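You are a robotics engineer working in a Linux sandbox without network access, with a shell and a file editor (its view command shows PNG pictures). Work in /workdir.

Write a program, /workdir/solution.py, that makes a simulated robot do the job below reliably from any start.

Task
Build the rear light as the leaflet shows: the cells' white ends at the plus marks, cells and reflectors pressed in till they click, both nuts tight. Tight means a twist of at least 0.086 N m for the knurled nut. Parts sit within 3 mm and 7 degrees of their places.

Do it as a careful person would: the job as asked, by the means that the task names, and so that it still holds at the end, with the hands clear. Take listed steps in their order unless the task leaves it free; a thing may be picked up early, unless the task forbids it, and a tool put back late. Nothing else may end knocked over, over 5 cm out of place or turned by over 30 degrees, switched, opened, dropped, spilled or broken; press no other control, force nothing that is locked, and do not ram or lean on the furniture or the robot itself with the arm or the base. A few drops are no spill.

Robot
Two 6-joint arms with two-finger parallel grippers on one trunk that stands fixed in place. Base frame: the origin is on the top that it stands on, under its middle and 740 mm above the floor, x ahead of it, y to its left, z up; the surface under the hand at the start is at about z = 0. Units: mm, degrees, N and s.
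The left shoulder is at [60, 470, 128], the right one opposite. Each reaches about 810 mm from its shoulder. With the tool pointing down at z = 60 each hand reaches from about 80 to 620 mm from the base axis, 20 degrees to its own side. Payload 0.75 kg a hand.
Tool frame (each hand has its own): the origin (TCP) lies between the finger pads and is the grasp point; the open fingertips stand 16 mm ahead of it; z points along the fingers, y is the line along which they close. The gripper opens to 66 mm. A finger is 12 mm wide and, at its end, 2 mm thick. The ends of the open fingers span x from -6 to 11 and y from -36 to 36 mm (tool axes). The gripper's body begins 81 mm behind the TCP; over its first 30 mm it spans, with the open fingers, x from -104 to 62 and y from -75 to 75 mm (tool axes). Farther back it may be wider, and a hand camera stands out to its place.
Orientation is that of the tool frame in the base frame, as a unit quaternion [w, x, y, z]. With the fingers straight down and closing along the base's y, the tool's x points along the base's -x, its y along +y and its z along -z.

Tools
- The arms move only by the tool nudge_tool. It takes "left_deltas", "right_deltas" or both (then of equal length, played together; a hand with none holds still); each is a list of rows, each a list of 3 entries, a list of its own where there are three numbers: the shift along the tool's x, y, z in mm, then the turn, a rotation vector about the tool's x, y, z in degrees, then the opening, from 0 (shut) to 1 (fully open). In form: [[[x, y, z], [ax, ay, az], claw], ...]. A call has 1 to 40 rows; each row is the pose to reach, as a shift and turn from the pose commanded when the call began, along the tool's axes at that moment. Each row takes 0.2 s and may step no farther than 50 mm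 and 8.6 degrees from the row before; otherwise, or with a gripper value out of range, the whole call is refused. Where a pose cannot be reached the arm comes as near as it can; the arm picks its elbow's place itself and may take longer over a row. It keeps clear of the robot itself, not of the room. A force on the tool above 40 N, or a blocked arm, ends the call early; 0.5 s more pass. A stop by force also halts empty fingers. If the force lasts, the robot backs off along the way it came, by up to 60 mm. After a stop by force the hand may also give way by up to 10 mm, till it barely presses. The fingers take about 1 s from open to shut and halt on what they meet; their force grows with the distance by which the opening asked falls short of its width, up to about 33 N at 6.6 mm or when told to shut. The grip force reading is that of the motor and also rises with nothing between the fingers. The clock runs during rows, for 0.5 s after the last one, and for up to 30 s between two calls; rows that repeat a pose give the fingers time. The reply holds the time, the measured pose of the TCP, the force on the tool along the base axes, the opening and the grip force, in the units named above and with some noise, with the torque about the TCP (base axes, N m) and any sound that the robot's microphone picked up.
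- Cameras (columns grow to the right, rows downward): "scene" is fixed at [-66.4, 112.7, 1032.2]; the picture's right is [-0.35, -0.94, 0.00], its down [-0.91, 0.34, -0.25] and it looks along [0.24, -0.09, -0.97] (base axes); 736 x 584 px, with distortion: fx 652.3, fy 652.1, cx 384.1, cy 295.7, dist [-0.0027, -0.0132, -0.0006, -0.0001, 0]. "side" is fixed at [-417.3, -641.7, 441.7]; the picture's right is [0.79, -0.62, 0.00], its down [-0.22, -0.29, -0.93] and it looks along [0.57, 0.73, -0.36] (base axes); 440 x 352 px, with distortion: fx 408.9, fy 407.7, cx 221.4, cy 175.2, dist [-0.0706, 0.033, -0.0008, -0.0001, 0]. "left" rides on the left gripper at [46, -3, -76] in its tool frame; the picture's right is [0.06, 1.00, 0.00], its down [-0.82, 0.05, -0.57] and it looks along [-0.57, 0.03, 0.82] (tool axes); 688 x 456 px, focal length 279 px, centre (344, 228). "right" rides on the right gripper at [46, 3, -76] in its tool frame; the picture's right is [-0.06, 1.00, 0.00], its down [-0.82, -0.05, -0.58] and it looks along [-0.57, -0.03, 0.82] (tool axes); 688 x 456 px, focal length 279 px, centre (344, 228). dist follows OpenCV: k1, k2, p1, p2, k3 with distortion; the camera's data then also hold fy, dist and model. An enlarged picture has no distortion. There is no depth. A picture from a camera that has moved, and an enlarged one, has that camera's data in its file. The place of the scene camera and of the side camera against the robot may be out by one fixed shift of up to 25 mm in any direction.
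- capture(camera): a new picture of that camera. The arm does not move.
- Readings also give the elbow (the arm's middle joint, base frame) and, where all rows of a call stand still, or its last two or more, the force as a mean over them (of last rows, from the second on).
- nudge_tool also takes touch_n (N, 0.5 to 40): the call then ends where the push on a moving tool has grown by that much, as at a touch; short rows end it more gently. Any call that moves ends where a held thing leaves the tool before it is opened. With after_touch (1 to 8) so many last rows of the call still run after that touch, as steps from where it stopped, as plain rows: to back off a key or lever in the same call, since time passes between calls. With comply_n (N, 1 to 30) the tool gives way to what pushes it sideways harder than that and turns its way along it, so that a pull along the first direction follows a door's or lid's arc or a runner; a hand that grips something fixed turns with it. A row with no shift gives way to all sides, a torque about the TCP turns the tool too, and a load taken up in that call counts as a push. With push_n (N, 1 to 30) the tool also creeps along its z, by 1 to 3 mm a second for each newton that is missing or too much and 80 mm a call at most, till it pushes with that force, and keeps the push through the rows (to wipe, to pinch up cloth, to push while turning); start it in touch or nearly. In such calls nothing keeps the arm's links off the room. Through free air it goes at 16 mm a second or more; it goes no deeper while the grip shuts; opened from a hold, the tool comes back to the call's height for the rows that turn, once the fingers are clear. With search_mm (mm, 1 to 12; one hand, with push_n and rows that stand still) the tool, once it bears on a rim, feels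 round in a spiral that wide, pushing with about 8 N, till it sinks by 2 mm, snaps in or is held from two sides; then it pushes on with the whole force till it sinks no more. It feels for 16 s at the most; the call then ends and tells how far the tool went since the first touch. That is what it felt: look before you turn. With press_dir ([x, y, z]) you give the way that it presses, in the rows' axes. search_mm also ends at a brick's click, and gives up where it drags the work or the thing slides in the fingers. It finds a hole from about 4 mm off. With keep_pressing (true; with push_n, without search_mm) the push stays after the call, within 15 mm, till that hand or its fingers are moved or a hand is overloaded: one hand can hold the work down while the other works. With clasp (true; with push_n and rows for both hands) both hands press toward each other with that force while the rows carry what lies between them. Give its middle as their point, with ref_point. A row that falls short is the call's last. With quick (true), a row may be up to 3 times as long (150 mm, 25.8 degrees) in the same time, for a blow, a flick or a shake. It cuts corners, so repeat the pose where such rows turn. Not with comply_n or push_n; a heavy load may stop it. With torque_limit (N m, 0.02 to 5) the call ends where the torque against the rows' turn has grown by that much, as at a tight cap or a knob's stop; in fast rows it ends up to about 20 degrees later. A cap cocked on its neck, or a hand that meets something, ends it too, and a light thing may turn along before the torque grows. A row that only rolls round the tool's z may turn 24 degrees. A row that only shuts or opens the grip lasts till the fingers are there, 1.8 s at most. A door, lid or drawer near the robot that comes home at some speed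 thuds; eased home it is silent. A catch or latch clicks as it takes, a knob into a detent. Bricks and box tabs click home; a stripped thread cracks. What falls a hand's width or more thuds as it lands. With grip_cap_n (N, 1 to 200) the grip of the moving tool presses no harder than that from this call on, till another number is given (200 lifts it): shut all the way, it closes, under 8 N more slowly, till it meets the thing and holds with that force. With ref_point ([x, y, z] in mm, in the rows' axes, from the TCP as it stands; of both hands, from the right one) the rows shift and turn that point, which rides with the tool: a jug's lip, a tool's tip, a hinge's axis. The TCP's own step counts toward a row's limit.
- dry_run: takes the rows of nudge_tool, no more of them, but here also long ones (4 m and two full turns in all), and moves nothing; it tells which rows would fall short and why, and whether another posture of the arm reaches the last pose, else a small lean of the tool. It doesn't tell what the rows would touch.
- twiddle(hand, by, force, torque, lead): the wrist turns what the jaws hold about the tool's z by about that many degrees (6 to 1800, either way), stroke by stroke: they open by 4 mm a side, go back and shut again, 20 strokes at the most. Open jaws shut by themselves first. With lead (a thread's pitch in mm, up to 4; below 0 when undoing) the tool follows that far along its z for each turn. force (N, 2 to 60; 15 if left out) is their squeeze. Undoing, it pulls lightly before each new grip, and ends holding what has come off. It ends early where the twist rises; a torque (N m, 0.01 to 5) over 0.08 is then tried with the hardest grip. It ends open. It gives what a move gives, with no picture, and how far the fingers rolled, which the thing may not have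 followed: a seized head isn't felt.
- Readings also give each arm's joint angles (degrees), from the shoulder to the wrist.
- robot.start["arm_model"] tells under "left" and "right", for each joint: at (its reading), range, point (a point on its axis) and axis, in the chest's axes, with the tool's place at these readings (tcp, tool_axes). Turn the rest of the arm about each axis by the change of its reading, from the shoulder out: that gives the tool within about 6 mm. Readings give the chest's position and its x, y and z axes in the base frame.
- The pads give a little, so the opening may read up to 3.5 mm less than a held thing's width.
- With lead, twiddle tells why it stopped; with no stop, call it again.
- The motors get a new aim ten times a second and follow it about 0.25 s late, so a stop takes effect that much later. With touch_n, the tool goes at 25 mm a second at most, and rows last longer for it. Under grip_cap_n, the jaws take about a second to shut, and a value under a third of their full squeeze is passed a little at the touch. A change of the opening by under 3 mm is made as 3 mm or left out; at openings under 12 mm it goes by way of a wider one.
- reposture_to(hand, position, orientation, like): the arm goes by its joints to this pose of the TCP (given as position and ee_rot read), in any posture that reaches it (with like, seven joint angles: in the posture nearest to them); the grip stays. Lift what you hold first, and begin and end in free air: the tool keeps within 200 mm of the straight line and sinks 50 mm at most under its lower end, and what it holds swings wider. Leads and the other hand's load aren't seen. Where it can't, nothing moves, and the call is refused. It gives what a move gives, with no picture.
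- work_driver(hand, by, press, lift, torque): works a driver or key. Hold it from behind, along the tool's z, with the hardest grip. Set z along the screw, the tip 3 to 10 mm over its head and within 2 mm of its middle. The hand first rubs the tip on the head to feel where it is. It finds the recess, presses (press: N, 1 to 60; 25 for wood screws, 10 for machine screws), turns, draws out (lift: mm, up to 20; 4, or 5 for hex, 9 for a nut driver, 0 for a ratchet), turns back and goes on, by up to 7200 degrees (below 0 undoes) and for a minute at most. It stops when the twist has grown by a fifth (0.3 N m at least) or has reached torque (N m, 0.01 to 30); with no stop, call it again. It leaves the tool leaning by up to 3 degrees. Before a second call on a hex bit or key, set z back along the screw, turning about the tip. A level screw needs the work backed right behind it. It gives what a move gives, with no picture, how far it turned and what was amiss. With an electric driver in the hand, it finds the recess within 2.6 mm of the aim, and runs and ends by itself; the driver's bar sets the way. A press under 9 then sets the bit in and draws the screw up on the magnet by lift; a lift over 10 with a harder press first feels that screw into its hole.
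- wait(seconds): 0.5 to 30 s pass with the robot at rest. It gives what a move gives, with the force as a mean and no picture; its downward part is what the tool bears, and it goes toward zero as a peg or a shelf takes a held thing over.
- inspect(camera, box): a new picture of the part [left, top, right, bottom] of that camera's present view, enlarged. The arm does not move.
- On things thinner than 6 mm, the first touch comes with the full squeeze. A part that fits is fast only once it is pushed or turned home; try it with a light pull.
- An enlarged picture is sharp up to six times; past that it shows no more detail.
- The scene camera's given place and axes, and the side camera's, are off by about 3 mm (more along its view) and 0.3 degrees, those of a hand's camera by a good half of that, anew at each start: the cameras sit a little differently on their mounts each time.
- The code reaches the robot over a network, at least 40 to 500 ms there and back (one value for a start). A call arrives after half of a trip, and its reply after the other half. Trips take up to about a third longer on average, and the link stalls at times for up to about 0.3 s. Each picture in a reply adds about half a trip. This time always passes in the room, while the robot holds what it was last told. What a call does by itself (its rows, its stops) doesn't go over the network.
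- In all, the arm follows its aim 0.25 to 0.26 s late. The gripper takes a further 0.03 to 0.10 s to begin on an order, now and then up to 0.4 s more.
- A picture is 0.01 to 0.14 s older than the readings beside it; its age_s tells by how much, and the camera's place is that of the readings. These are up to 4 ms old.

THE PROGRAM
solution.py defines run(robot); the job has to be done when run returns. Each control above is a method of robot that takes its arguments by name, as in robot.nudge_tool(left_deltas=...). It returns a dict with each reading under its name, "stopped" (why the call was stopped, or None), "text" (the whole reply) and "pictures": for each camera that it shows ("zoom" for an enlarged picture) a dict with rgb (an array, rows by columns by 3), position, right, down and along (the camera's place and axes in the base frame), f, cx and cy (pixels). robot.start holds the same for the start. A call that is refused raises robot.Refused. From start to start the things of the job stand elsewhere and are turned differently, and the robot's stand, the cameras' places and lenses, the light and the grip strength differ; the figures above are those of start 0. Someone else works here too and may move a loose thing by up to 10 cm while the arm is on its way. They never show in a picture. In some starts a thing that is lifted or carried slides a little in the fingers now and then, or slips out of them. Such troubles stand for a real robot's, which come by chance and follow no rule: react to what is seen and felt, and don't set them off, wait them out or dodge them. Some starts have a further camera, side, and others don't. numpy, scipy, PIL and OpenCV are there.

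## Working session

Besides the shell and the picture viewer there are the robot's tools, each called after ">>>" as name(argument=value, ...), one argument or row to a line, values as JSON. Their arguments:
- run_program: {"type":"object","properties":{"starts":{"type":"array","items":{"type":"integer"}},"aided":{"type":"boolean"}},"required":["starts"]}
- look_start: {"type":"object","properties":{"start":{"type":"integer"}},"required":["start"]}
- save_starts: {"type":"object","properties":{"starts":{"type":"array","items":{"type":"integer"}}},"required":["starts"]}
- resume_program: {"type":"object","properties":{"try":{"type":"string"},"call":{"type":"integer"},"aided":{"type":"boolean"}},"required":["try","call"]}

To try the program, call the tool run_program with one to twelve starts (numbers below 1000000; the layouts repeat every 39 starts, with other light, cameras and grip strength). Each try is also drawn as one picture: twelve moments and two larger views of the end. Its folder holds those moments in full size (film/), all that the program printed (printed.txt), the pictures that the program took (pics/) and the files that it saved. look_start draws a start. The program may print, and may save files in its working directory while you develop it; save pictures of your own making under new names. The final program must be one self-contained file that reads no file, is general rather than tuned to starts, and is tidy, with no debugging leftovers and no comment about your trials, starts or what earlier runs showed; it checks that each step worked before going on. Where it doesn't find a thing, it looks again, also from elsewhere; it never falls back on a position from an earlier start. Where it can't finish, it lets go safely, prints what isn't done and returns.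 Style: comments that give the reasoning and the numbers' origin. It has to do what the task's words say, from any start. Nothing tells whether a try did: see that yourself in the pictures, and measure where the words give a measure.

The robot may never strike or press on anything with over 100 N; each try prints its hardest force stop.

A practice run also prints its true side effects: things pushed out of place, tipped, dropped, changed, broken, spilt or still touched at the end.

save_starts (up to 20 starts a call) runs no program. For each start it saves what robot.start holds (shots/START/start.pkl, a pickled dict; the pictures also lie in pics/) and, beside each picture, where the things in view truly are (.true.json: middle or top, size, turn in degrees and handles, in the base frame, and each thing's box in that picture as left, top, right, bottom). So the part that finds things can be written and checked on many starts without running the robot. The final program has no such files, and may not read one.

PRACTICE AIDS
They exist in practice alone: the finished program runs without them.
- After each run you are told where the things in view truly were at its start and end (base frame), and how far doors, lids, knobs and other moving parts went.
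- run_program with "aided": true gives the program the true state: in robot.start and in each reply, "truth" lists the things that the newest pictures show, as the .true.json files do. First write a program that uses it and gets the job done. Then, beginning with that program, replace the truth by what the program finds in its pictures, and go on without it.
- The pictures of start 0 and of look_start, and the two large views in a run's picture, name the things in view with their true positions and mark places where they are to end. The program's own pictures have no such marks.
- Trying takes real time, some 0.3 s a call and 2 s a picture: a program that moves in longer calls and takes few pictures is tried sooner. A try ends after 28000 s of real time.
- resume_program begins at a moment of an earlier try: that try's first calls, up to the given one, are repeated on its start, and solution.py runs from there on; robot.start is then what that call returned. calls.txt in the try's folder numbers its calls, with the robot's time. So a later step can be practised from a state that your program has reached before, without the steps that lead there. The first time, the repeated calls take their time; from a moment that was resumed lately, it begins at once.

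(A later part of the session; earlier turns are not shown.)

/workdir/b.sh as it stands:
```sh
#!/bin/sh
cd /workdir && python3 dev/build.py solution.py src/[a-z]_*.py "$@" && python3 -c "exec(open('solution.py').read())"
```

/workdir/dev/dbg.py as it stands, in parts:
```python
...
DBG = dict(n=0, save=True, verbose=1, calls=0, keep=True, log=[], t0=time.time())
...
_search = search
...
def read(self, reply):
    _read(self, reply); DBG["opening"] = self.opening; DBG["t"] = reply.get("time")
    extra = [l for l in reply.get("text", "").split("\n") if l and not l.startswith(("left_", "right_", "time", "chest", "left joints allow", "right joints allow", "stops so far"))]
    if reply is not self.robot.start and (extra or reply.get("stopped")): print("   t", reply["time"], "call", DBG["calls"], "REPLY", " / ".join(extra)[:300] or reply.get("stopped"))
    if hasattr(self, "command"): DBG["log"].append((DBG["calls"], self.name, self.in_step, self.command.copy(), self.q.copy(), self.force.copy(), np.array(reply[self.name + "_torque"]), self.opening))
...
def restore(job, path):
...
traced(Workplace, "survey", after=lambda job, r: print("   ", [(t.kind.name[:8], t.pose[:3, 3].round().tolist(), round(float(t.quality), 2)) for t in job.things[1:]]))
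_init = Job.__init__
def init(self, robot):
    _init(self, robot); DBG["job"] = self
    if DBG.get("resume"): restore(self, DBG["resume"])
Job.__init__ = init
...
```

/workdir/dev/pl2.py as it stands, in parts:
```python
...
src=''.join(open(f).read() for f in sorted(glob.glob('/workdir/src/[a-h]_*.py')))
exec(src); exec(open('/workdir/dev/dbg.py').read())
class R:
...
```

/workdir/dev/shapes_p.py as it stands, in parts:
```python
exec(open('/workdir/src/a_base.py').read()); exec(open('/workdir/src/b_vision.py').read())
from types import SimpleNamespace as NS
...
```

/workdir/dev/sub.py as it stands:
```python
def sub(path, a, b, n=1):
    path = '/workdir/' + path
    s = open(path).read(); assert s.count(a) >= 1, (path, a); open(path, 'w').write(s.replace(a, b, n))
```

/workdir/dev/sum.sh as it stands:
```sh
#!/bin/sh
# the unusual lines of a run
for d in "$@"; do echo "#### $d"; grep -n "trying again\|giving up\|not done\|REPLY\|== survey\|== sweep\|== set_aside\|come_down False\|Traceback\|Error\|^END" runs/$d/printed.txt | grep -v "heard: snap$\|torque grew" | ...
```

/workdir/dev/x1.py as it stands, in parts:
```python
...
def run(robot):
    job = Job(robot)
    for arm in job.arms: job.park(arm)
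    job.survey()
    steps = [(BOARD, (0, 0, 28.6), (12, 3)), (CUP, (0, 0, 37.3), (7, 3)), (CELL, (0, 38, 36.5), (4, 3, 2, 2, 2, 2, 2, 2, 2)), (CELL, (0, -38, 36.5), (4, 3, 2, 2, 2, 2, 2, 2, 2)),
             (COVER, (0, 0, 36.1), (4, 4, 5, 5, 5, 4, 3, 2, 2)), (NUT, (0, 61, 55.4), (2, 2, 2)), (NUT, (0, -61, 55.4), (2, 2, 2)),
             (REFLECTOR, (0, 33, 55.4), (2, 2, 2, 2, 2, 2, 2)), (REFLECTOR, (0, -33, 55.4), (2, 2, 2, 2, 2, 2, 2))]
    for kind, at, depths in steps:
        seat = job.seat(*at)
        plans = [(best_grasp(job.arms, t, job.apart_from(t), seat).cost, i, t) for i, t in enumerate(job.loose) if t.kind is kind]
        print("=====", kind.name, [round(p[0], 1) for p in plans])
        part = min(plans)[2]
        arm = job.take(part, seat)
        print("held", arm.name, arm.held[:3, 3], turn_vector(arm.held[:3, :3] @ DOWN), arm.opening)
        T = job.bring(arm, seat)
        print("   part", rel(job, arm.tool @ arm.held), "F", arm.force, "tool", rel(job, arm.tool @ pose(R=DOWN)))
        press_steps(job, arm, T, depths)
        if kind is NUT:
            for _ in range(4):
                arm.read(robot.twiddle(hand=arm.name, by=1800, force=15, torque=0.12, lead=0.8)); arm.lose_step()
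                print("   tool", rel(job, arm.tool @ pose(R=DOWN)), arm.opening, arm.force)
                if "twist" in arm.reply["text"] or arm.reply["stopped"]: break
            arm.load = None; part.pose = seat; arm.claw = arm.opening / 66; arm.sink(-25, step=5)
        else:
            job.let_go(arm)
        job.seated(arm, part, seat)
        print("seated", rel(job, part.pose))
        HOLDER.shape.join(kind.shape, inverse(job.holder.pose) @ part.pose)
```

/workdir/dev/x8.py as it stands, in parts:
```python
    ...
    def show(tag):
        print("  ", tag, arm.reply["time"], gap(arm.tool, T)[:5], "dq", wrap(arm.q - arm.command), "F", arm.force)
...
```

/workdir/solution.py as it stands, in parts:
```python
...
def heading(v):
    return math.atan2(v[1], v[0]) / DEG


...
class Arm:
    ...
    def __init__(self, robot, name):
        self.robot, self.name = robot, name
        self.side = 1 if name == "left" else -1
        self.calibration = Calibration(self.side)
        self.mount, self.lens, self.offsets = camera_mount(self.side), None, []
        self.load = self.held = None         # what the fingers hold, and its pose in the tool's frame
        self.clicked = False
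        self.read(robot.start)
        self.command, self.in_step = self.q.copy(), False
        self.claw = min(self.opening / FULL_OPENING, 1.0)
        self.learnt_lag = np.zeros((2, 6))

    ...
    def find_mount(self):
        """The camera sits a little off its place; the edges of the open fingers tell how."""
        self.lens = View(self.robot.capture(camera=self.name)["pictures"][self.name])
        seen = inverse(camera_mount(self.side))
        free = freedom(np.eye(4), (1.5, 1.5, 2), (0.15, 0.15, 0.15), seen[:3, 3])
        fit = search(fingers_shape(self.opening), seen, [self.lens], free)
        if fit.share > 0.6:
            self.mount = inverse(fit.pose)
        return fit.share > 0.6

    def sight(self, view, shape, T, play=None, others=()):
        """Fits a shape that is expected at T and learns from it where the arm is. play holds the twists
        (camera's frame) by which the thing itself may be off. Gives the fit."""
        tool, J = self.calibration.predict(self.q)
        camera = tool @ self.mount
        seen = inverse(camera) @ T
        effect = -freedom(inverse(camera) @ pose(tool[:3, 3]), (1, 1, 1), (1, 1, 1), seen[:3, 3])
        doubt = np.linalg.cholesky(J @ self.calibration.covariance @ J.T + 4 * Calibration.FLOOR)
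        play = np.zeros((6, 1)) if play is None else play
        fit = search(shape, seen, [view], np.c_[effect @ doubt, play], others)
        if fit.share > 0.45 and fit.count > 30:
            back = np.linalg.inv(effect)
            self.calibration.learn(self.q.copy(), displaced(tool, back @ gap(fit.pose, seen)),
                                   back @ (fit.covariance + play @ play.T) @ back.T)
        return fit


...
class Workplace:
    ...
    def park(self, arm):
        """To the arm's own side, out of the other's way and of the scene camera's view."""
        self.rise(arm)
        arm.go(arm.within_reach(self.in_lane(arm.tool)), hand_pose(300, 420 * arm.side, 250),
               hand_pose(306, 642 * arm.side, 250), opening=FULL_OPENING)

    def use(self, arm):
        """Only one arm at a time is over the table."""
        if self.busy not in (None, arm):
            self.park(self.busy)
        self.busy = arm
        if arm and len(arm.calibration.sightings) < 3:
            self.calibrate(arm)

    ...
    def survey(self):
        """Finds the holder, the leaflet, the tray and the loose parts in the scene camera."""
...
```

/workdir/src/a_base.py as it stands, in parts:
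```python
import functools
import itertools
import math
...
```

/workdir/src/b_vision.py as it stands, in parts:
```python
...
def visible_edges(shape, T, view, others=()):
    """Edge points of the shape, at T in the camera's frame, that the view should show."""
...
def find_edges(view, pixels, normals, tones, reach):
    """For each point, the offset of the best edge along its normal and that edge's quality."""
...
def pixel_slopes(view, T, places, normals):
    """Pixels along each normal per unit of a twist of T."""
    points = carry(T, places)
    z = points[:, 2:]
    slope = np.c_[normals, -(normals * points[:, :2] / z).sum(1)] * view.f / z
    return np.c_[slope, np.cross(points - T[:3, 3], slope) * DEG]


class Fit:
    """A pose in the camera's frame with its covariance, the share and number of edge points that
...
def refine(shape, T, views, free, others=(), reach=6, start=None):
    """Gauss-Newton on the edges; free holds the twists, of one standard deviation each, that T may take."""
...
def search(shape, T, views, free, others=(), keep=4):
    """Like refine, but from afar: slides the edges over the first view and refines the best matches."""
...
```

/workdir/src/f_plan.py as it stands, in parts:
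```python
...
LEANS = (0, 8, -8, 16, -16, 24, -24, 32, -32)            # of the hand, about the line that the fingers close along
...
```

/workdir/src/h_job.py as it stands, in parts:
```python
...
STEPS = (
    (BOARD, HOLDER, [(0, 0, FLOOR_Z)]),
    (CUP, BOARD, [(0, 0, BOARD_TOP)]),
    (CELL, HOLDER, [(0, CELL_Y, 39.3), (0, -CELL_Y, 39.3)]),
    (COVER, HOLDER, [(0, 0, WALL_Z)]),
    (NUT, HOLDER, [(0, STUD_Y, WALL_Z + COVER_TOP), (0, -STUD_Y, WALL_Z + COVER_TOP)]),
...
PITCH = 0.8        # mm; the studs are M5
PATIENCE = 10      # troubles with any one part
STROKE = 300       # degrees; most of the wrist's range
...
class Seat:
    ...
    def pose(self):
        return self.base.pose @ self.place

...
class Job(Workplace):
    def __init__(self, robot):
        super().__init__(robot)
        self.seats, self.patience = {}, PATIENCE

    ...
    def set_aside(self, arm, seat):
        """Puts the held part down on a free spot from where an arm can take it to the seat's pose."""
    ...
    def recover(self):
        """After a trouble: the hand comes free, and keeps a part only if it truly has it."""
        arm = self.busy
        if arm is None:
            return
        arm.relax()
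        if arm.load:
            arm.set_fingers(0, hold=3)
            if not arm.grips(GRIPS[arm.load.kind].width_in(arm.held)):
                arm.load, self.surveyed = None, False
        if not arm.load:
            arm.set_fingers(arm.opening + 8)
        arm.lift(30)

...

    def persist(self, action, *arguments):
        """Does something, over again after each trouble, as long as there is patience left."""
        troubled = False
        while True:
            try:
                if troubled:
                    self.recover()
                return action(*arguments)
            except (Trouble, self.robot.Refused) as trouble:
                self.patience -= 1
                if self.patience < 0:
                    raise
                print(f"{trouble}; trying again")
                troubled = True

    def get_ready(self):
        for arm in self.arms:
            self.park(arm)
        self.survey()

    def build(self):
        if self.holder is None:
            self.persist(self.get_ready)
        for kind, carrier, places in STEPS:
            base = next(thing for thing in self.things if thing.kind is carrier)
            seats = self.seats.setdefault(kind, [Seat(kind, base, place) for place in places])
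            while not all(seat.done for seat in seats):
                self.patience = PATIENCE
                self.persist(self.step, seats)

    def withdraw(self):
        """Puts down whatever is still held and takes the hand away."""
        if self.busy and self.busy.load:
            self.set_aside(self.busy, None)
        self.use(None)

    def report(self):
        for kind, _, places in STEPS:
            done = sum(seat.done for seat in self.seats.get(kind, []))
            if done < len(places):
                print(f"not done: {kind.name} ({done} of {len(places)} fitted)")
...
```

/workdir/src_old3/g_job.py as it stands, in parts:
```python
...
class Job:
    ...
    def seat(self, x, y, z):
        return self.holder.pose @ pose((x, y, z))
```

```bash
cd /workdir; cat src/b_vision.py; cat dev/build.py; sed -n 30,120p src/c_shapes.py
```

```text
# ----------------------------------------------------------------------------------------
# Vision: a thing's pose is found by laying its known edges onto the edges in a picture.
# ----------------------------------------------------------------------------------------
# A tone is a mix of log R, G, B that is higher on a thing than beside it. Steps in it do not
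# depend on exposure or colour cast. ANY takes a step of either sign; RUBY is a red that may glint pink.
ANY, LIGHT, DARK, RED, RUBY, GREEN, TEAL, YELLOW, BLUE, PALE = range(10)
TONES = np.array([[0, 0, 0], [.33, .34, .33], [-.33, -.34, -.33], [1, -.7, -.3], [1, -.8, .2], [-.6, 1, -.4],
                  [-1, .6, .4], [.4, .6, -1], [-.5, -1.5, 2], [.2, 0, .8]], np.float32)
OUTLINE, MARK, FLANK = range(3)


class View:
    """One picture with its lens and the camera's pose as read."""

    def __init__(self, picture, hidden=()):
        self.rgb = np.asarray(picture["rgb"])
        self.f, self.centre = float(picture["f"]), np.array([picture["cx"], picture["cy"]])
        self.dist = np.array(picture.get("dist", [0] * 5), float)
        self.fy = float(picture.get("fy", self.f))
        u, _, vt = np.linalg.svd(np.array([picture[k] for k in ("right", "down", "along")], float).T)
        self.pose = pose(picture["position"], u @ vt)
        self.size = np.array(self.rgb.shape[1::-1])
        self.smooth = cv2.GaussianBlur(self.rgb.astype(np.float32), (0, 0), 0.7)
        self.clear = np.ones(self.rgb.shape[:2], np.uint8)
        for outline in hidden:
            cv2.fillPoly(self.clear, [np.round(self.project(outline)).astype(np.int32)], 0)

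    def project(self, points):
        """Pixels of points given in the camera's frame."""
        n = points[..., :2] / np.maximum(points[..., 2:], 1.0)
        if self.dist.any():
            r2 = np.minimum((n * n).sum(-1, keepdims=True), 1.5)
            n = n * (1 + self.dist[0] * r2 + self.dist[1] * r2 * r2)
        return n * [self.f, self.fy] + self.centre

    def shows(self, pixels, margin=3):
        inside = ((pixels >= margin) & (pixels < self.size - 1 - margin)).all(-1)
        at = np.clip(np.round(pixels), 0, self.size - 1).astype(int)
        return inside & (self.clear[at[..., 1], at[..., 0]] > 0)

    def colours(self, pixels):
        flat = pixels.reshape(len(pixels), -1, 2).astype(np.float32)
        found = cv2.remap(self.smooth, flat, None, cv2.INTER_LINEAR, borderMode=cv2.BORDER_REPLICATE)
        return found.reshape(pixels.shape[:-1] + (3,))


class Shape:
    """Points along a thing's edges, and boxes that stand for its bulk.

    An OUTLINE point lies on a rounded edge between two faces and counts while just one of them
    faces the camera. A MARK is a border on one face. A FLANK lies on a cylinder's axis and
    stands for one of its two sides. Each has the direction that leads off the thing.
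    """

    def __init__(self, rough=0.2):
        self.points = np.zeros((0, 15))     # place, tangent, two normals, radius, kind, tone
        self.boxes = []
        self.rough = rough                  # how far the true edges may stray from these

    def add(self, places, tangent, first, second, radius, kind, tone):
        rows = np.zeros((len(places), 15))
        rows[:, :3], rows[:, 3:6], rows[:, 6:9], rows[:, 9:12] = places, tangent, first, second
        rows[:, 12:] = radius, kind, tone
        self.points = np.vstack([self.points, rows])

    def line(self, a, b, first, second, kind, tone, radius=0.0, count=None):
        a, b = np.array(a, float), np.array(b, float)
        count = count or int(np.clip(round(norm(b - a) / 1.5), 2, 36))
        along = (np.arange(count)[:, None] + 0.8) / (count + 0.6)
        self.add(a + along * (b - a), unit(b - a), first, second, radius, kind, tone)

    def ring(self, centre, size, face, kind, tone, radius=0.0, count=40, hole=False):
        a = unit(np.cross(face, EY))
        t = (np.arange(count)[:, None] + 0.5) * 2 * math.pi / count
        out = np.cos(t) * a + np.sin(t) * np.cross(face, a)
        self.add(np.array(centre) + out * (size - radius) - face * radius, np.cross(face, out), face,
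                 -out if hole else out, radius, kind, tone)

    def flanks(self, a, b, size, tone, count=None):
        for side in (EX, -EX):
            self.line(a, b, side, side, FLANK, tone, size, count)

    def border(self, corners, z, kind, tone, radius=0.0, face=EZ, count=None):
        """The sides of a level polygon whose corners run anticlockwise."""
        corners = np.c_[corners, np.full(len(corners), z)]
        for a, b in zip(corners, np.roll(corners, -1, 0)):
            out = unit(np.cross(b - a, EZ))
            inward = (out + face) * radius
            self.line(a - inward, b - inward, face, out, kind, tone, radius, count)

    def band(self, corners, z, tone, count):
        """The lower end of a colour on the sides of an upright prism."""
        corners = np.c_[corners, np.full(len(corners), z)]
        for a, b in zip(corners, np.roll(corners, -1, 0)):
            self.line(a, b, unit(np.cross(b - a, EZ)), -EZ, MARK, tone, count=count)

    def uprights(self, half_x, half_y, low, high, tone, radius, count):
        for x, y in rectangle(0, 0, half_x - radius, half_y - radius):
            self.line((x, y, low), (x, y, high), np.sign(x) * EX, np.sign(y) * EY, OUTLINE, tone, radius, count)

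    def solid(self, centre, half_x, half_y, low, high):
        self.boxes.append((np.array([centre[0], centre[1], (low + high) / 2]),
                           np.array([half_x, half_y, (high - low) / 2])))

    def round_solid(self, centre, size, low, high):
        for a in (20, 45, 70):
            self.solid(centre, size * math.cos(a * DEG), size * math.sin(a * DEG), low, high)

    def distance(self, points):
        """From each point to the nearest box; below zero inside."""
        centres, halves = np.transpose(self.boxes, (1, 0, 2))
        beyond = np.abs(points[:, None] - centres) - halves
        return (np.linalg.norm(np.maximum(beyond, 0), axis=2) + np.minimum(beyond.max(2), 0)).min(1)

    def hides(self, points, eye, margin):
        """Which of the points lie behind this shape's boxes, grown by margin, as seen from eye."""
        hidden = np.zeros(len(points), bool)
        ray = eye - points
        ray[np.abs(ray) < 1e-6] = 1e-6
        for centre, half in self.boxes:
            a, b = (centre - half - margin - points) / ray, (centre + half + margin - points) / ray
            enter, leave = np.minimum(a, b).max(1), np.maximum(a, b).min(1)
            hidden |= (enter < leave) & (enter > 0) & (enter < 1)
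        return hidden

    def seen_from(self, eye):
        """Places, tangents, outward directions and tones of all points, and which of them show."""
        P = self.points
        kind, first, second = P[:, 13], P[:, 6:9], P[:, 9:12]
        sight = unit(eye - P[:, :3])
        a, b = (sight * first).sum(1), (sight * second).sum(1)
        across = unit(np.cross(P[:, 3:6], sight))
        lean = np.where((kind == MARK)[:, None], second, first + second)
        sign = np.where(kind == FLANK, first[:, 0], np.sign((across * lean).sum(1)))
        out = across * sign[:, None]
        places = P[:, :3] + out * P[:, 12:13]
        shown = np.where(kind == MARK, a > 0.15, (kind == FLANK) | (a * b < 0))
        return places, P[:, 3:6], out, P[:, 14].astype(int), shown & ~self.hides(places, eye, 0.2)


def rectangle(x, y, half_x, half_y):
    return np.array([[1, 1], [-1, 1], [-1, -1], [1, -1]]) * [half_x, half_y] + [x, y]


def visible_edges(shape, T, view, others=()):
    """Edge points of the shape, at T in the camera's frame, that the view should show."""
    places, tangents, out, tones, shown = shape.seen_from(inverse(T)[:3, 3])
    points = carry(T, places)
    for other, where in others:
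        back = inverse(where)
        within = carry(back, points)
        shown &= other.distance(within) > -0.7
        for margin in (0.8, -0.7):           # the second is for points that touch the other thing
            shown &= ~other.hides(within, back[:3, 3], margin)
    pixels = view.project(points)
    shown &= view.shows(pixels) & (points[:, 2] > 20)
    index = np.flatnonzero(shown)
    points, pixels = points[index], pixels[index]
    along = unit(view.project(points + 0.1 * tangents[index] @ T[:3, :3].T) - pixels)
    normals = along[:, ::-1] * [1, -1]
    outward = view.project(points + 0.1 * out[index] @ T[:3, :3].T) - pixels
    normals *= np.where((normals * outward).sum(1, keepdims=True) < 0, -1, 1)
    return places[index], pixels, normals, tones[index], index


def edge_profiles(view, pixels, normals, tones, reach):
    """How much each place within reach pixels across an edge looks like it (0 to 1), and the step."""
    steps = np.arange(-reach - 2, reach + 3)[None, :, None, None]
    beside = np.array([-1.5, 0, 1.5])[None, None, :, None]
    n = normals[:, None, None, :]
    rgb = view.colours(pixels[:, None, None, :] + n * steps + n[..., ::-1] * [1, -1] * beside).mean(2)
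    size = np.linalg.norm(rgb[:, :-2] - rgb[:, 2:], axis=2)
    log = np.log(rgb + 20)                   # the 20 keeps the grain in dark places small
    drop = log[:, :-2] - log[:, 2:]
    signed = np.einsum("nkc,nc->nk", drop, TONES[tones])
    signed = np.where((tones == ANY)[:, None], np.linalg.norm(drop, axis=2) * 0.6, signed)
    signed = np.maximum(signed - 0.02, 0)
    return signed / (signed + 0.12), size


def find_edges(view, pixels, normals, tones, reach):
    """For each point, the offset of the best edge along its normal and that edge's quality."""
    quality, size = edge_profiles(view, pixels, normals, tones, reach)
    before, here, after = size[:, :-2], size[:, 1:-1], size[:, 2:]
    offsets = np.arange(-reach, reach + 1)
    score = quality[:, 1:-1] * ((here >= before) & (here > after))
    best = (score * np.exp(-0.7 * (offsets / reach) ** 2)).argmax(1)
    at = np.arange(len(best)), best
    fine = 0.5 * (before[at] - after[at]) / np.minimum(before[at] - 2 * here[at] + after[at], -1e-6)
    return offsets[best] + np.clip(fine, -0.5, 0.5), score[at]


def freedom(frame, shifts, turns, origin):
    """Twists (columns) of a thing at origin when frame shifts and turns along its own axes by these sizes."""
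    R, lever = frame[:3, :3], origin - frame[:3, 3]
    columns = [np.r_[R[:, k] * s, 0, 0, 0] for k, s in enumerate(shifts) if s]
    columns += [np.r_[np.cross(R[:, k], lever) * s * DEG, R[:, k] * s] for k, s in enumerate(turns) if s]
    return np.array(columns).T


def pixel_slopes(view, T, places, normals):
    """Pixels along each normal per unit of a twist of T."""
    points = carry(T, places)
    z = points[:, 2:]
    slope = np.c_[normals, -(normals * points[:, :2] / z).sum(1)] * view.f / z
    return np.c_[slope, np.cross(points - T[:3, 3], slope) * DEG]


class Fit:
    """A pose in the camera's frame with its covariance, the share and number of edge points that
    agree with it, and how many standard deviations it lies from what was expected."""

    def __init__(self, T, share=0.0, count=0, strain=0.0, information=0.0):
        self.pose, self.share, self.count, self.strain = T, share, count, strain
        # Neighbouring points err alike, so they count for a quarter each.
        self.covariance = np.linalg.inv(information / 4 + np.eye(6) * 1e-4)


def refine(shape, T, views, free, others=(), reach=6, start=None):
    """Gauss-Newton on the edges; free holds the twists, of one standard deviation each, that T may take."""
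    z = np.zeros(free.shape[1]) if start is None else np.array(start, float)
    fit, slack = Fit(T), max(1.2, shape.rough * views[0].f / max(T[2, 3], 50))      # in pixels
    for width in (reach, reach, reach * 0.6, reach * 0.4, 0, 0):
        width = int(max(width, slack + 1))
        now = displaced(T, free @ z)
        slopes, offsets, weights = [], [], []
        for view in views:
            places, pixels, normals, tones, _ = visible_edges(shape, now, view, others)
            if len(places):
                offset, quality = find_edges(view, pixels, normals, tones, width)
                slopes.append(pixel_slopes(view, now, places, normals))
                offsets.append(offset)
                weights.append(quality)
        if sum(map(len, offsets)) < 8:
            return Fit(T)
        slopes, e, quality = np.vstack(slopes), np.concatenate(offsets), np.concatenate(weights)
        J, step = slopes @ free, np.zeros_like(z)
        for scale in np.geomspace(width * 0.5, max(width * 0.15, slack / 2), 5):
            w = quality / (1 + ((e - J @ step) / scale) ** 2) ** 2 / max(scale, 1.0) ** 2
            H = J.T @ (J * w[:, None]) + np.eye(len(z))
            step = np.linalg.solve(H, J.T @ (w * e) - z)
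        z += step
        agree = (np.abs(e - J @ step) < slack) & (quality > 0.25)
        fit = Fit(displaced(T, free @ z), agree.mean(), int(agree.sum()), norm(z), slopes.T @ (slopes * w[:, None]))
    return fit


def gradients(rgb, width):
    """The fall of log colour over so many pixels, to the right and downward."""
    log = cv2.GaussianBlur(np.log(rgb + 20), (0, 0), width * 0.4)
    return cv2.Sobel(log, -1, 1, 0, scale=-width / 8), cv2.Sobel(log, -1, 0, 1, scale=-width / 8)


def likeness(drop, tone):
    """From -1 to 1: how much a fall of log colour is like an edge of this tone."""
    signed = np.linalg.norm(drop, axis=-1) * 0.6 if tone == ANY else drop @ TONES[tone]
    return signed / (np.abs(signed) + 0.12)


def search(shape, T, views, free, others=(), keep=4):
    """Like refine, but from afar: slides the edges over the first view and refines the best matches."""
    view = views[0]
    places, pixels, normals, tones, _ = visible_edges(shape, T, view, others)
    if len(places) < 8:
        return Fit(T)
    every = max(1, len(places) // 130)
    places, pixels, normals, tones = places[::every], pixels[::every], normals[::every], tones[::every]
    moves = np.concatenate([pixel_slopes(view, T, places, np.tile(n, (len(places), 1))) @ free
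                            for n in np.eye(2)])
    _, spread, axes = np.linalg.svd(moves / math.sqrt(len(places)), full_matrices=False)
    if spread[0] < 2.0:
        return refine(shape, T, views, free, others)
    # A grid out to 2.7 standard deviations along the directions that move the edges most.
    pitch = 3.0
    while np.prod(2 * np.floor(2.7 * spread / pitch) + 1) > 30000:
        pitch *= 1.15
    ranges = [np.arange(-(2.7 * s // pitch), 2.7 * s // pitch + 1) * pitch / max(s, 1e-6) for s in spread]
    grid = np.stack(np.meshgrid(*ranges), -1).reshape(-1, len(spread))
    grid = grid[np.linalg.norm(grid, axis=1) < 3.2] @ axes
    shifted = (moves @ grid.T).reshape(2, len(places), -1) + pixels.T[:, :, None]
    x, y = (np.clip(np.round(shifted[k]), 0, view.size[k] - 1).astype(int) for k in (0, 1))
    window = np.s_[y.min():y.max() + 1, x.min():x.max() + 1]
    (gx, gy), clear = gradients(view.smooth[window], pitch), view.clear[window]
    x, y, score = x - x.min(), y - y.min(), np.zeros(len(grid))
    for i, (n, tone) in enumerate(zip(normals, tones)):
        score += likeness(gx[y[i], x[i]] * n[0] + gy[y[i], x[i]] * n[1], tone) * clear[y[i], x[i]]
    score = score / len(places) - 0.006 * (grid ** 2).sum(1)
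    fits = []
    for _ in range(keep):
        best = score.argmax()
        if score[best] < 0:
            break
        fits.append(refine(shape, T, views, free, others, max(6, 1.5 * pitch), grid[best]))
        score[np.linalg.norm((grid - grid[best]) @ axes.T * spread, axis=1) < 1.7 * pitch] = -1
    return max(fits, key=lambda fit: fit.share * fit.count * (fit.strain < 7), default=Fit(T))


def from_above(view, camera, centre, half, pitch):
    """A square of a level plane, as a camera at the same point would show it looking straight down."""
    count = 2 * math.ceil(half / pitch) + 1
    fine = math.ceil(pitch)
    steps = (np.arange(count * fine) - (count * fine - 1) / 2) * pitch / fine
    points = carry(inverse(camera), centre + steps[None, :, None] * EX - steps[:, None, None] * EY)
    pixels = view.project(points)
    rgb = cv2.resize(view.colours(pixels), (count, count), interpolation=cv2.INTER_AREA)
    eye = camera[:3, 3] - centre
    flat = View(dict(rgb=rgb, f=eye[2] / pitch, cx=count // 2 + eye[0] / pitch, cy=count // 2 - eye[1] / pitch,
                     position=camera[:3, 3], right=EX, down=-EY, along=-EZ))
    shown = (view.shows(pixels) & (points[..., 2] > 20))[::fine, ::fine]
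    return flat, cv2.erode(shown.astype(np.uint8), np.ones((3, 3)))


def likely_poses(shape, height, yaws, pitch, view, camera, middle, half):
    """Slides the shape, standing at this height, over a square of the table. Gives (score, pose) pairs."""
    size = np.linalg.norm(shape.points[:, :2], axis=1).max()
    centre = np.array([*middle, (shape.points[:, 2].max() + shape.points[:, 2].min()) / 2 + height])
    flat, shown = from_above(view, camera, centre, half + 1.2 * size + 20, pitch)
    if not shown.any():
        return []
    gx, gy = (g * shown[..., None] for g in gradients(flat.rgb, 2.0))
    n, maps, scores = math.ceil(half / pitch), {}, []
    for yaw in yaws:
        T = inverse(flat.pose) @ pose((*middle, height), yaw=yaw)
        _, pixels, normals, tones, _ = visible_edges(shape, T, flat)
        every = max(1, len(pixels) // 60)
        pixels = np.clip(np.round(pixels[::every]), n, len(shown) - n - 1).astype(int)
        total = np.zeros((2 * n + 1, 2 * n + 1), np.float32)
        for (x, y), normal, tone in zip(pixels, normals[::every], tones[::every]):
            key = tone, round(heading(normal) / 22.5) % 16
            if key not in maps:
                maps[key] = likeness(gx * math.cos(key[1] * 22.5 * DEG) + gy * math.sin(key[1] * 22.5 * DEG), tone)
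            total += maps[key][y - n:y + n + 1, x - n:x + n + 1]
        scores.append(total / max(len(pixels), 1))
    best, turned = np.max(scores, 0), np.argmax(scores, 0)
    peaks = (best == cv2.dilate(best, np.ones((7, 7)))) & (best > 0.15)
    return [(best[i, j], pose((middle[0] + (j - n) * pitch, middle[1] - (i - n) * pitch, height), yaw=yaws[turned[i, j]]))
            for i, j in zip(*np.nonzero(peaks))]
import sys,glob
# usage: build.py out files...
open(sys.argv[1],'w').write(''.join(open(f).read() for f in sys.argv[2:]))
            shape.border(hexagon(44 * t, 94 * s, 5.75), 18, OUTLINE, LIGHT, 0.3, count=3)
            shape.solid((44 * t, 94 * s), 4.5, 4.5, PLATE_Z, 17.3)
            for u in (9.1, -9.1):
                shape.solid((19.5 * t, CELL_Y * s + u), 3, 1.5, 28, 39.3)
            shape.solid((26 * t, CELL_Y * s), 0.5, 5, 28, 42.3)
        shape.solid((28 * s, 0), 1, 72, 28, WALL_Z)
        shape.solid((0, 71 * s), 29, 1, 28, WALL_Z)
        # The label under each cell, with its minus and plus marks.
        shape.border(rectangle(0, CELL_Y * s, 17.08, 4.65), 32.5, MARK, LIGHT, count=12)
        shape.border(rectangle(-13.1, CELL_Y * s, 0.85, 2.73), 32.5, MARK, DARK, count=2)
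        shape.border(plus + [13.3, CELL_Y * s], 32.5, MARK, RED, count=1)
        # The clamp at each end, the stud with its boss, and the peg for the board.
        shape.border(rectangle(0, 80.15 * s, 11.6, 7.55), 33, OUTLINE, LIGHT, 0.4, count=8)
        shape.solid((0, 80.15 * s), 11.3, 7.2, PLATE_Z, 32.3)
        shape.solid((0, 80.15 * s), 4.5, 4.5, 33, 36)
        shape.flanks((0, STUD_Y * s, 44), (0, STUD_Y * s, 65), 2.5, ANY, count=12)
        shape.ring((0, STUD_Y * s, STUD_Z), 1.5, EZ, OUTLINE, ANY, count=10)
        shape.solid((0, STUD_Y * s), 2.5, 2.5, 28, STUD_Z)
        shape.solid((0, STUD_Y * s), 5, 5, 28, 36.8)
        shape.flanks((16, 11 * s, 32), (16, 11 * s, 39), 2, DARK, count=5)
        shape.solid((16, 11 * s), 2, 2, 28, PEG_Z)
    return shape


def tray_shape():
    shape = Shape()
    shape.border(rectangle(0, 0, 34, 50), TRAY_Z, OUTLINE, RED, count=20)
    shape.band(rectangle(0, 0, 34, 50), 0, RED, 20)
    shape.solid((0, 0), 34, 50, 0, TRAY_Z)
    for x in (20, -20):                      # the nubs that keep a cell from rolling
        for y in (-31.7, -16.3, 16.3, 31.7):
            shape.solid((x, y), 3, 1.5, TRAY_Z, 9.5)
    return shape


def leaflet_shape():
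    """The lower part of the leaflet's card. Its frame lies in the middle of the foot, x away from the robot."""
    shape = Shape()
    slope = np.array([math.sin(35 * DEG), 0, math.cos(35 * DEG)])
    face = np.cross(slope, EY)
    shape.line((0, -210, 2), (0, 210, 2), face, -slope, MARK, PALE, count=36)
    for s in (1, -1):
        shape.line((0, 210 * s, 2), slope * 90 + (0, 210 * s, 2), face, s * EY, MARK, PALE, count=12)
    for z in range(0, 270, 15):
        shape.solid((0.35 * z + 105, 0), 95 - 0.35 * z, 209, z, z + 15)
    return shape


def robot_shape():
    """The mast, which leans backward, and the arms' feet, about the base frame's origin."""
    shape = Shape()
    for size, top in ((52, 42), (44, 62), (34, 95)):
        shape.round_solid((0, 0), size, 0, top)
    for z in range(95, 400, 30):
        shape.solid((-0.35 * (z - 80), 0), 25, 20, z, z + 30)
    for s in (1, -1):
        shape.round_solid((60, 470 * s), 108, 0, 22)
        shape.round_solid((60, 470 * s), 66, 0, 160)
    shape.points = np.zeros((1, 15))
    return shape


def board_shape():
    shape = Shape()
    outline = rectangle(0, 0, 23, 17)
    shape.border(outline, BOARD_TOP, OUTLINE, GREEN, 0.35, count=20)
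    shape.band(outline, 7.6, GREEN, 20)
    shape.border(outline, 0, OUTLINE, ANY, 0.4, -EZ, count=8)
    for s in (1, -1):
        shape.ring((16, 11 * s, BOARD_TOP), 2.9, EZ, OUTLINE, ANY, count=16, hole=True)
        shape.ring((16, 11 * s, 7.6), 2.6, EZ, MARK, GREEN, count=12, hole=True)
    shape.ring((0, 0, BOARD_TOP), 4.45, -EZ, OUTLINE, PALE, count=20)
    shape.ring((0, 0, 12.6), 4.45, EZ, OUTLINE, PALE, count=20)
    shape.border(rectangle(-18.3, 9.2, 2.5, 4), 9.9, OUTLINE, DARK, count=4)
    shape.border(rectangle(-18.3, -10, 2.5, 3), 9.9, OUTLINE, DARK, count=4)
    shape.solid((0, 0), 23, 17, 0, 7.5)
    shape.solid((0, 0), 3.2, 3.2, 7.5, 14)
    return shape


def cup_shape(near=False):
    """The cup is a mirror: its sides look like the table, and its rim is pale but for a gripper near it."""
    shape = Shape()
    shape.ring((0, 0, 10.5), 12.1, EZ, MARK, ANY if near else PALE, count=64)
    if near:
        shape.ring((0, 0, 10.5), 11, EZ, MARK, ANY, count=56)
    shape.ring((0, 0, 0), 12.1, -EZ, OUTLINE, ANY, count=16)
    shape.round_solid((0, 0), 11.6, 0, 10.2)
    return shape
```

```bash
cd /workdir; cp -r src src_old10; python3 - <<'EOF'
exec(open('dev/sub.py').read())
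sub('src/a_base.py', 'import functools\n', '''"""Builds the rear light: diode board, mirror cup, two cells, cover, two nuts, two reflectors.

The parts fit to under a millimetre, while the arms' readings are off by several. So the holder is the
yardstick: each arm learns its errors by looking at it, and every part is measured by the hand's camera
on the table, again between the fingers, and once more in its place. A cell or reflector is done when
it is heard to click, a nut when it withstands the twist in a fresh grip. After any trouble the hand
comes free, what is in doubt is looked for anew, and the step is tried again.
"""
import functools
''')
# one view per fit
sub('src/b_vision.py', "def refine(shape, T, views, free,", "def refine(shape, T, view, free,")
sub('src/b_vision.py', "shape.rough * views[0].f /", "shape.rough * view.f /")
sub('src/b_vision.py', '''        slopes, offsets, weights = [], [], []
        for view in views:
            places, pixels, normals, tones, _ = visible_edges(shape, now, view, others)
            if len(places):
                offset, quality = find_edges(view, pixels, normals, tones, width)
                slopes.append(pixel_slopes(view, now, places, normals))
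                offsets.append(offset)
                weights.append(quality)
        if sum(map(len, offsets)) < 8:
            return Fit(T)
        slopes, e, quality = np.vstack(slopes), np.concatenate(offsets), np.concatenate(weights)
''', '''        places, pixels, normals, tones = visible_edges(shape, now, view, others)
        if len(places) < 8:
            return Fit(T)
        e, quality = find_edges(view, pixels, normals, tones, width)
        slopes = pixel_slopes(view, now, places, normals)
''')
sub('src/b_vision.py', '''def search(shape, T, views, free, others=(), keep=4):
    """Like refine, but from afar: slides the edges over the first view and refines the best matches."""
    view = views[0]
    places, pixels, normals, tones, _ = visible''', '''def search(shape, T, view, free, others=()):
    """Like refine, but from afar: slides the edges over the view and refines the four best matches."""
    places, pixels, normals, tones = visible''')
sub('src/b_vision.py', "return refine(shape, T, views, free, others)", "return refine(shape, T, view, free, others)")
sub('src/b_vision.py', "for _ in range(keep):", "for _ in range(4):")
sub('src/b_vision.py', "fits.append(refine(shape, T, views, free,", "fits.append(refine(shape, T, view, free,")
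sub('src/b_vision.py', "    return places[index], pixels, normals, tones[index], index\n", "    return places[index], pixels, normals, tones[index]\n")
sub('src/b_vision.py', '''    """Edge points of the shape, at T in the camera's frame, that the view should show."""''', '''    """Places, pixels, normals and tones of the edge points that the view should show of a shape
    at T (camera's frame). others holds the (shape, pose) of what may hide it."""''')
sub('src/b_vision.py', "_, pixels, normals, tones, _ = visible_edges", "_, pixels, normals, tones = visible_edges")
sub('src/b_vision.py', '''    return [(best[i, j], pose((middle[0] + (j - n) * pitch, middle[1] - (i - n) * pitch, height), yaw=yaws[turned[i, j]]))
''', '''    return [(best[i, j], pose((*(middle + pitch * np.array([j - n, n - i])), height), yaw=yaws[turned[i, j]]))
''')
import re
for f in ('d_arm','e_scene','g_job'):
    s=open(f'src/{f}.py').read(); s=s.replace(', [view], ', ', view, ').replace(', [self.lens], ', ', self.lens, '); open(f'src/{f}.py','w').write(s)
s=open('src/h_job.py').read()
i=s.index('    def persist(self')
s=s[:i]+'''    def persist(self, action, *arguments):
        """Does something, over again after each trouble. Tells whether it got done."""
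        for _ in range(PATIENCE):
            try:
                if self.troubled:
                    self.recover()
                self.troubled = False
                action(*arguments)
                return True
            except (Trouble, self.robot.Refused, np.linalg.LinAlgError) as trouble:
                print(f"trouble: {trouble}")
                self.troubled = True
        return False

    def get_ready(self):
        for arm in self.arms:
            self.park(arm)
        self.survey()

    def build(self):
        """Fits the parts in their order. Each step rests on those before it, so it ends where one fails."""
        for kind, carrier, places in STEPS:
            base = next(thing for thing in self.things if thing.kind is carrier)
            seats = self.seats.setdefault(kind, [Seat(kind, base, place) for place in places])
            while not all(seat.done for seat in seats):
                if not self.persist(self.step, seats):
                    return

    def withdraw(self):
        """Puts down whatever is still held and takes the hand away."""
        if self.busy and self.busy.load:
            self.set_aside(self.busy, None)
        self.use(None)

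    def report(self):
        for kind, _, places in STEPS:
            done = sum(seat.done for seat in self.seats.get(kind, []))
            if done < len(places):
                print(f"not done: {kind.name} ({done} of {len(places)} fitted)")


def run(robot):
    job = Job(robot)
    if job.persist(job.get_ready):
        job.build()
    if not job.persist(job.withdraw):
        print("not done: the hand is not clear of the work")
    job.report()
'''
s=s.replace("self.seats, self.patience = {}, PATIENCE","self.seats, self.troubled = {}, False").replace("PATIENCE = 10      # troubles with any one part","PATIENCE = 12      # tries with any one part")
open('src/h_job.py','w').write(s)
# debug build
sub('dev/dbg.py', "places, pixels, normals, tones, _ = visible_edges", "places, pixels, normals, tones = visible_edges")
sub('dev/dbg.py', '''def search(shape, T, views, free, others=(), keep=4):
    fit = _search(shape, T, views, free, others, keep)''', '''def search(shape, T, view, free, others=()):
    fit = _search(shape, T, view, free, others); views = [view]''')
sub('dev/dbg.py', '''    if DBG.get("resume"): restore(self, DBG["resume"])''', '''    if DBG.get("resume"): restore(self, DBG["resume"]); self.get_ready = lambda: None''')
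sub('dev/sum.sh', 'trying again', 'trouble:')
EOF
grep -n "search(\|refine(\|visible_edges(" src/*.py; ./b.sh; awk 'length > 120 {print FILENAME": "FNR": "length}' solution.py; python3 -m pyflakes solution.py 2>&1 | head; python3 - <<'EOF'
import ast,re,collections
s=open('/workdir/solution.py').read(); t=ast.parse(s)
names=[n.name for n in ast.walk(t) if isinstance(n,(ast.FunctionDef,ast.ClassDef))]
for n in t.body:
    if isinstance(n,ast.Assign):
        names+=[x.id for x in ast.walk(n.targets[0]) if isinstance(x,ast.Name)]
names+=list({n.attr for n in ast.walk(t) if isinstance(n,ast.Attribute) and isinstance(n.ctx,ast.Store)})
for n in set(names):
    if len(re.findall(r'\b'+n+r'\b',s))<2: print('unused',n)
EOF
cat src/f_plan.py | sed -n 1,140p
```

```text
src/b_vision.py:145:def visible_edges(shape, T, view, others=()):
src/b_vision.py:220:def refine(shape, T, view, free, others=(), reach=6, start=None):
src/b_vision.py:227:        places, pixels, normals, tones = visible_edges(shape, now, view, others)
src/b_vision.py:255:def search(shape, T, view, free, others=()):
src/b_vision.py:257:    places, pixels, normals, tones = visible_edges(shape, T, view, others)
src/b_vision.py:266:        return refine(shape, T, view, free, others)
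src/b_vision.py:287:        fits.append(refine(shape, T, view, free, others, max(6, 1.5 * pitch), grid[best]))
src/b_vision.py:318:        _, pixels, normals, tones = visible_edges(shape, T, flat)
src/d_arm.py:352:        fit = search(fingers_shape(self.opening), seen, self.lens, free)
src/d_arm.py:366:        fit = search(shape, seen, view, np.c_[effect @ doubt, play], others)
src/e_scene.py:118:            fits.append(search(shape, seen, view, resting_freedom(kind, seen, 1.5 * kind.pitch, 4, height, tilt)))
src/g_job.py:235:            fit = search(kind.near, seen, view, doubt * freedom(pads, (1.5, 0.4, 1.5), (1, 4, 1), seen[:3, 3]))
src/g_job.py:248:            fit = search(kind.near, seen, view, doubt * free, self.in_the_way(arm, part))
python3.13: No module named pyflakes


# ----------------------------------------------------------------------------------------
# Planning: how to take a part so that it can be put in, clear of everything else.
# ----------------------------------------------------------------------------------------
class Grip:
    """How a sort of part is handled.

    across, width: the axis that the fingers close along (None: any) and the part's width there.
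    tips, squeeze: the fingertips' height in the part's frame, and their force.
    slides, lifts: other places for the fingers, to the side and upward.
    entry: the height over its seat at which the part meets pegs, studs or rims.
    stop: the most that it stays over its seat once it has passed them and is set down lightly.
    crosswise: its width the other way, if it can be taken so too, to bring it out of a corner.
    """

    def __init__(self, across, width, tips, squeeze, slides, lifts, entry, stop, crosswise=None):
        self.across, self.width, self.tips, self.squeeze = across, width, tips, squeeze
        self.slides, self.lifts, self.entry, self.stop, self.crosswise = slides, lifts, entry, stop, crosswise

    def width_in(self, held):
        """The width between the fingers of a part that is at held in the tool's frame."""
        return self.crosswise if self.crosswise and abs(held[1, :3] @ self.across) < 0.7 else self.width


# The tips stay 1.5 mm off the table and 2 mm over the frames on the cover.
GRIPS = {
    BOARD: Grip(EY, 34, 1.5, 20, (0, 6, -6, 12, -12), (0, 2.5), PEG_Z - FLOOR_Z, 3, crosswise=46),
    CUP: Grip(None, 24, 1.8, 12, (0,), (0, 3, 5.5), 5.5, 2.5),
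    CELL: Grip(EY, 14, -4, 33, (0, 4, -4, 8, -8), (0, 2), 10.5, 6.5),
    COVER: Grip(EX, 58, 3, 33, (0, 8, -8, 16, -16), (0, 5, 10.5), STUD_Z - WALL_Z - COVER_TOP + 3, 3),
    NUT: Grip(None, 18, 3, 15, (0,), (0, 3), STUD_Z - WALL_Z - COVER_TOP, 7),
    REFLECTOR: Grip(EX, 44, 4.2, 33, (0, 4, -4), (0, 1.5), FRAME_TOP - COVER_TOP, 3.5, crosswise=29),
}
LEANS = (0, 8, -8, 16, -16, 24, -24, 32, -32)            # of the hand, about the line that the fingers close along
BODY = body_points()
PADS = np.array([2, 0, TIP_Z - 4])           # where the fingers bear on a part


def clearance(T, openings, things):
    """The least room round the fingers at these openings; the gripper's body needs 8 mm more."""
    fingers, body = carry(T, np.vstack([finger_points(o) for o in openings])), carry(T, BODY)
    room = min(10.0, body[:, 2].min() - 8)   # over the table
    for thing in things:
        away = thing.distance(T[None, :3, 3])[0]
        if away < 130:
            room = min(room, thing.distance(fingers).min())
        if away < 200:
            room = min(room, thing.distance(body).min() - 8)
    return room


def tightness(room):
    return math.inf if room < 0.4 else 3.0 * max(0, 3 - room) ** 2


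def grasps(part):
    """(cost, tool pose) for the ways to close the fingers on the part, the plainest first."""
    grip, found = GRIPS[part.kind], []
    if grip.across is None:
        turns = [(yaw, 0) for yaw in range(0, 360, 15)]
    else:
        turns = [(heading(grip.across) + yaw, 20 * (yaw in (0, 180))) for yaw in (-90, 90, 0, 180)]
    for (yaw, cost), lean, slide, lift in itertools.product(turns, LEANS, grip.slides, grip.lifts):
        if cost and not grip.crosswise:
            break
        cost += 0.15 * abs(lean) + 0.3 * abs(slide) + 0.6 * lift
        R = turn(EZ * yaw) @ DOWN @ turn(EY * lean)
        corners = np.array([[-1.2, 0, TIP_Z], [8.5, 0, TIP_Z]]) @ R.T
        place = np.r_[(turn(EZ * yaw) @ EX * slide - R @ PADS)[:2], grip.tips + lift - corners[:, 2].min()]
        for roll in (0, 12, -12) if part.kind is CELL else (0,):
            T = part.pose @ pose(R=turn(EX * roll)) @ pose(place, R)
            found.append((cost + 0.1 * angle_between(T[:3, 2], -EZ), T))
    return sorted(found, key=lambda pair: pair[0])


def alike(kind):
    """Turns that leave the part looking the same."""
    if kind is CELL:
        return [pose(R=turn(EX * roll)) for roll in range(-20, 21, 4)]
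    return [pose(yaw=yaw) for yaw in np.arange(0, 360, kind.period or 15)]


def best_placing(arm, kind, held, seat, things):
    """(cost, tool pose) to bring a part, at held in the tool's frame, to its seat."""
    best, width = (math.inf, None), GRIPS[kind].width_in(held)
    options = []
    for twin in alike(kind):
        T = seat @ twin @ inverse(held)
        turning = abs(wrap(heading(T[:3, 1]) - heading(arm.tool[:3, 1])))
        options.append((arm.effort(T) + 0.15 * angle_between(T[:3, 2], -EZ) + 0.002 * turning, T))
    for cost, T in sorted(options, key=lambda pair: pair[0]):
        if cost < best[0] and arm.effort(raised(T, max(25, STUD_Z + 12 - seat[2, 3]))) < math.inf:
            cost += tightness(clearance(raised(T, 1), [width + 4], things))
            best = min(best, (cost, T), key=lambda pair: pair[0])
    return best


class Plan:
    def __init__(self, cost=math.inf, arm=None, grasp=None, opening=FULL_OPENING):
        self.cost, self.arm, self.grasp, self.opening = cost, arm, grasp, opening


def near_robot(T):
    return ROBOT.shape.distance(T[None, :3, 3])[0] < 140


def best_grasp(arms, part, things, seat=None, allowed=lambda arm, T, opening: True):
    """The cheapest way to take the part, and to put it on its seat too if one is given.
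    A hand that stands over the part already is preferred, turned as it is."""
    best, placings = Plan(), {}
    for base, T in grasps(part):
        if base >= best.cost:
            break
        held = inverse(T) @ part.pose
        width = GRIPS[part.kind].width_in(held)
        # 5 mm of air on each side of the part where there is room for it, else 2.5.
        openings = [width + 5] if near_robot(T) else [width + 5, min(width + 10, FULL_OPENING)]
        for arm in arms:
            cost = base + arm.effort(T) + 4 * (not arm.is_over(T))
            if cost >= best.cost or arm.effort(raised(T, 35)) == math.inf:
                continue
            if carry(T, finger_points(width + 10))[:, 2].min() < 0.8:
                continue
            extra, opening = min((tightness(clearance(T, [width, o], things)) + 0.4 * (width + 10 - o), o)
                                 for o in openings)
            cost += extra
            if seat is not None and cost < best.cost:
                key = arm.name, tuple(np.round(held[:3, 2:] if part.kind.period == 0 else held[:3], 2).ravel())
                if key not in placings:
                    placings[key] = best_placing(arm, part.kind, held, seat, things)[0]
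                cost += placings[key]
            if cost < best.cost and allowed(arm, T, opening):
                best = Plan(cost, arm, T, opening)
    return best
```

```bash
cd /workdir; python3 - <<'EOF'
exec(open('dev/sub.py').read())
sub('src/f_plan.py', '''    if grip.across is None:
        turns = [(yaw, 0) for yaw in range(0, 360, 15)]
    else:
        turns = [(heading(grip.across) + yaw, 20 * (yaw in (0, 180))) for yaw in (-90, 90, 0, 180)]
    for (yaw, cost), lean, slide, lift in itertools.product(turns, LEANS, grip.slides, grip.lifts):
        if cost and not grip.crosswise:
            break
''', '''    yaws = np.arange(0, 360, 15) if grip.across is None else heading(grip.across) + np.array([-90, 90])
    turns = [(yaw, 0) for yaw in yaws] + [(yaw + 90, 20) for yaw in yaws if grip.crosswise]      # a last resort
    for (yaw, cost), lean, slide, lift in itertools.product(turns, LEANS, grip.slides, grip.lifts):
''')
sub('src/f_plan.py', '''clear of everything else.
''', '''clear of everything else.
# Costs are rough weights; 1 stands for about 4 degrees of lean, or 3 mm off a part's middle.
''')
sub('src/h_job.py', "seats = self.seats.setdefault(kind, [Seat(kind, base, place) for place in places])", "seats = self.seats[kind] = [Seat(kind, base, place) for place in places]")
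sub('dev/dbg.py', '''_init = Job.__init__
''', '''def build(self):
    for kind, carrier, places in STEPS:
        base = next(thing for thing in self.things if thing.kind is carrier)
        seats = self.seats.setdefault(kind, [Seat(kind, base, place) for place in places])
        while not all(seat.done for seat in seats):
            if not self.persist(self.step, seats): return
Job.build = build
_init = Job.__init__
''')
EOF
./b.sh; wc solution.py; grep -n "DBG\|print(" solution.py
```

```text
 1887 12144 93890 solution.py
1850:                print(f"trouble: {trouble}")
1878:                print(f"not done: {kind.name} ({done} of {len(places)} fitted)")
1886:        print("not done: the hand is not clear of the work")
```

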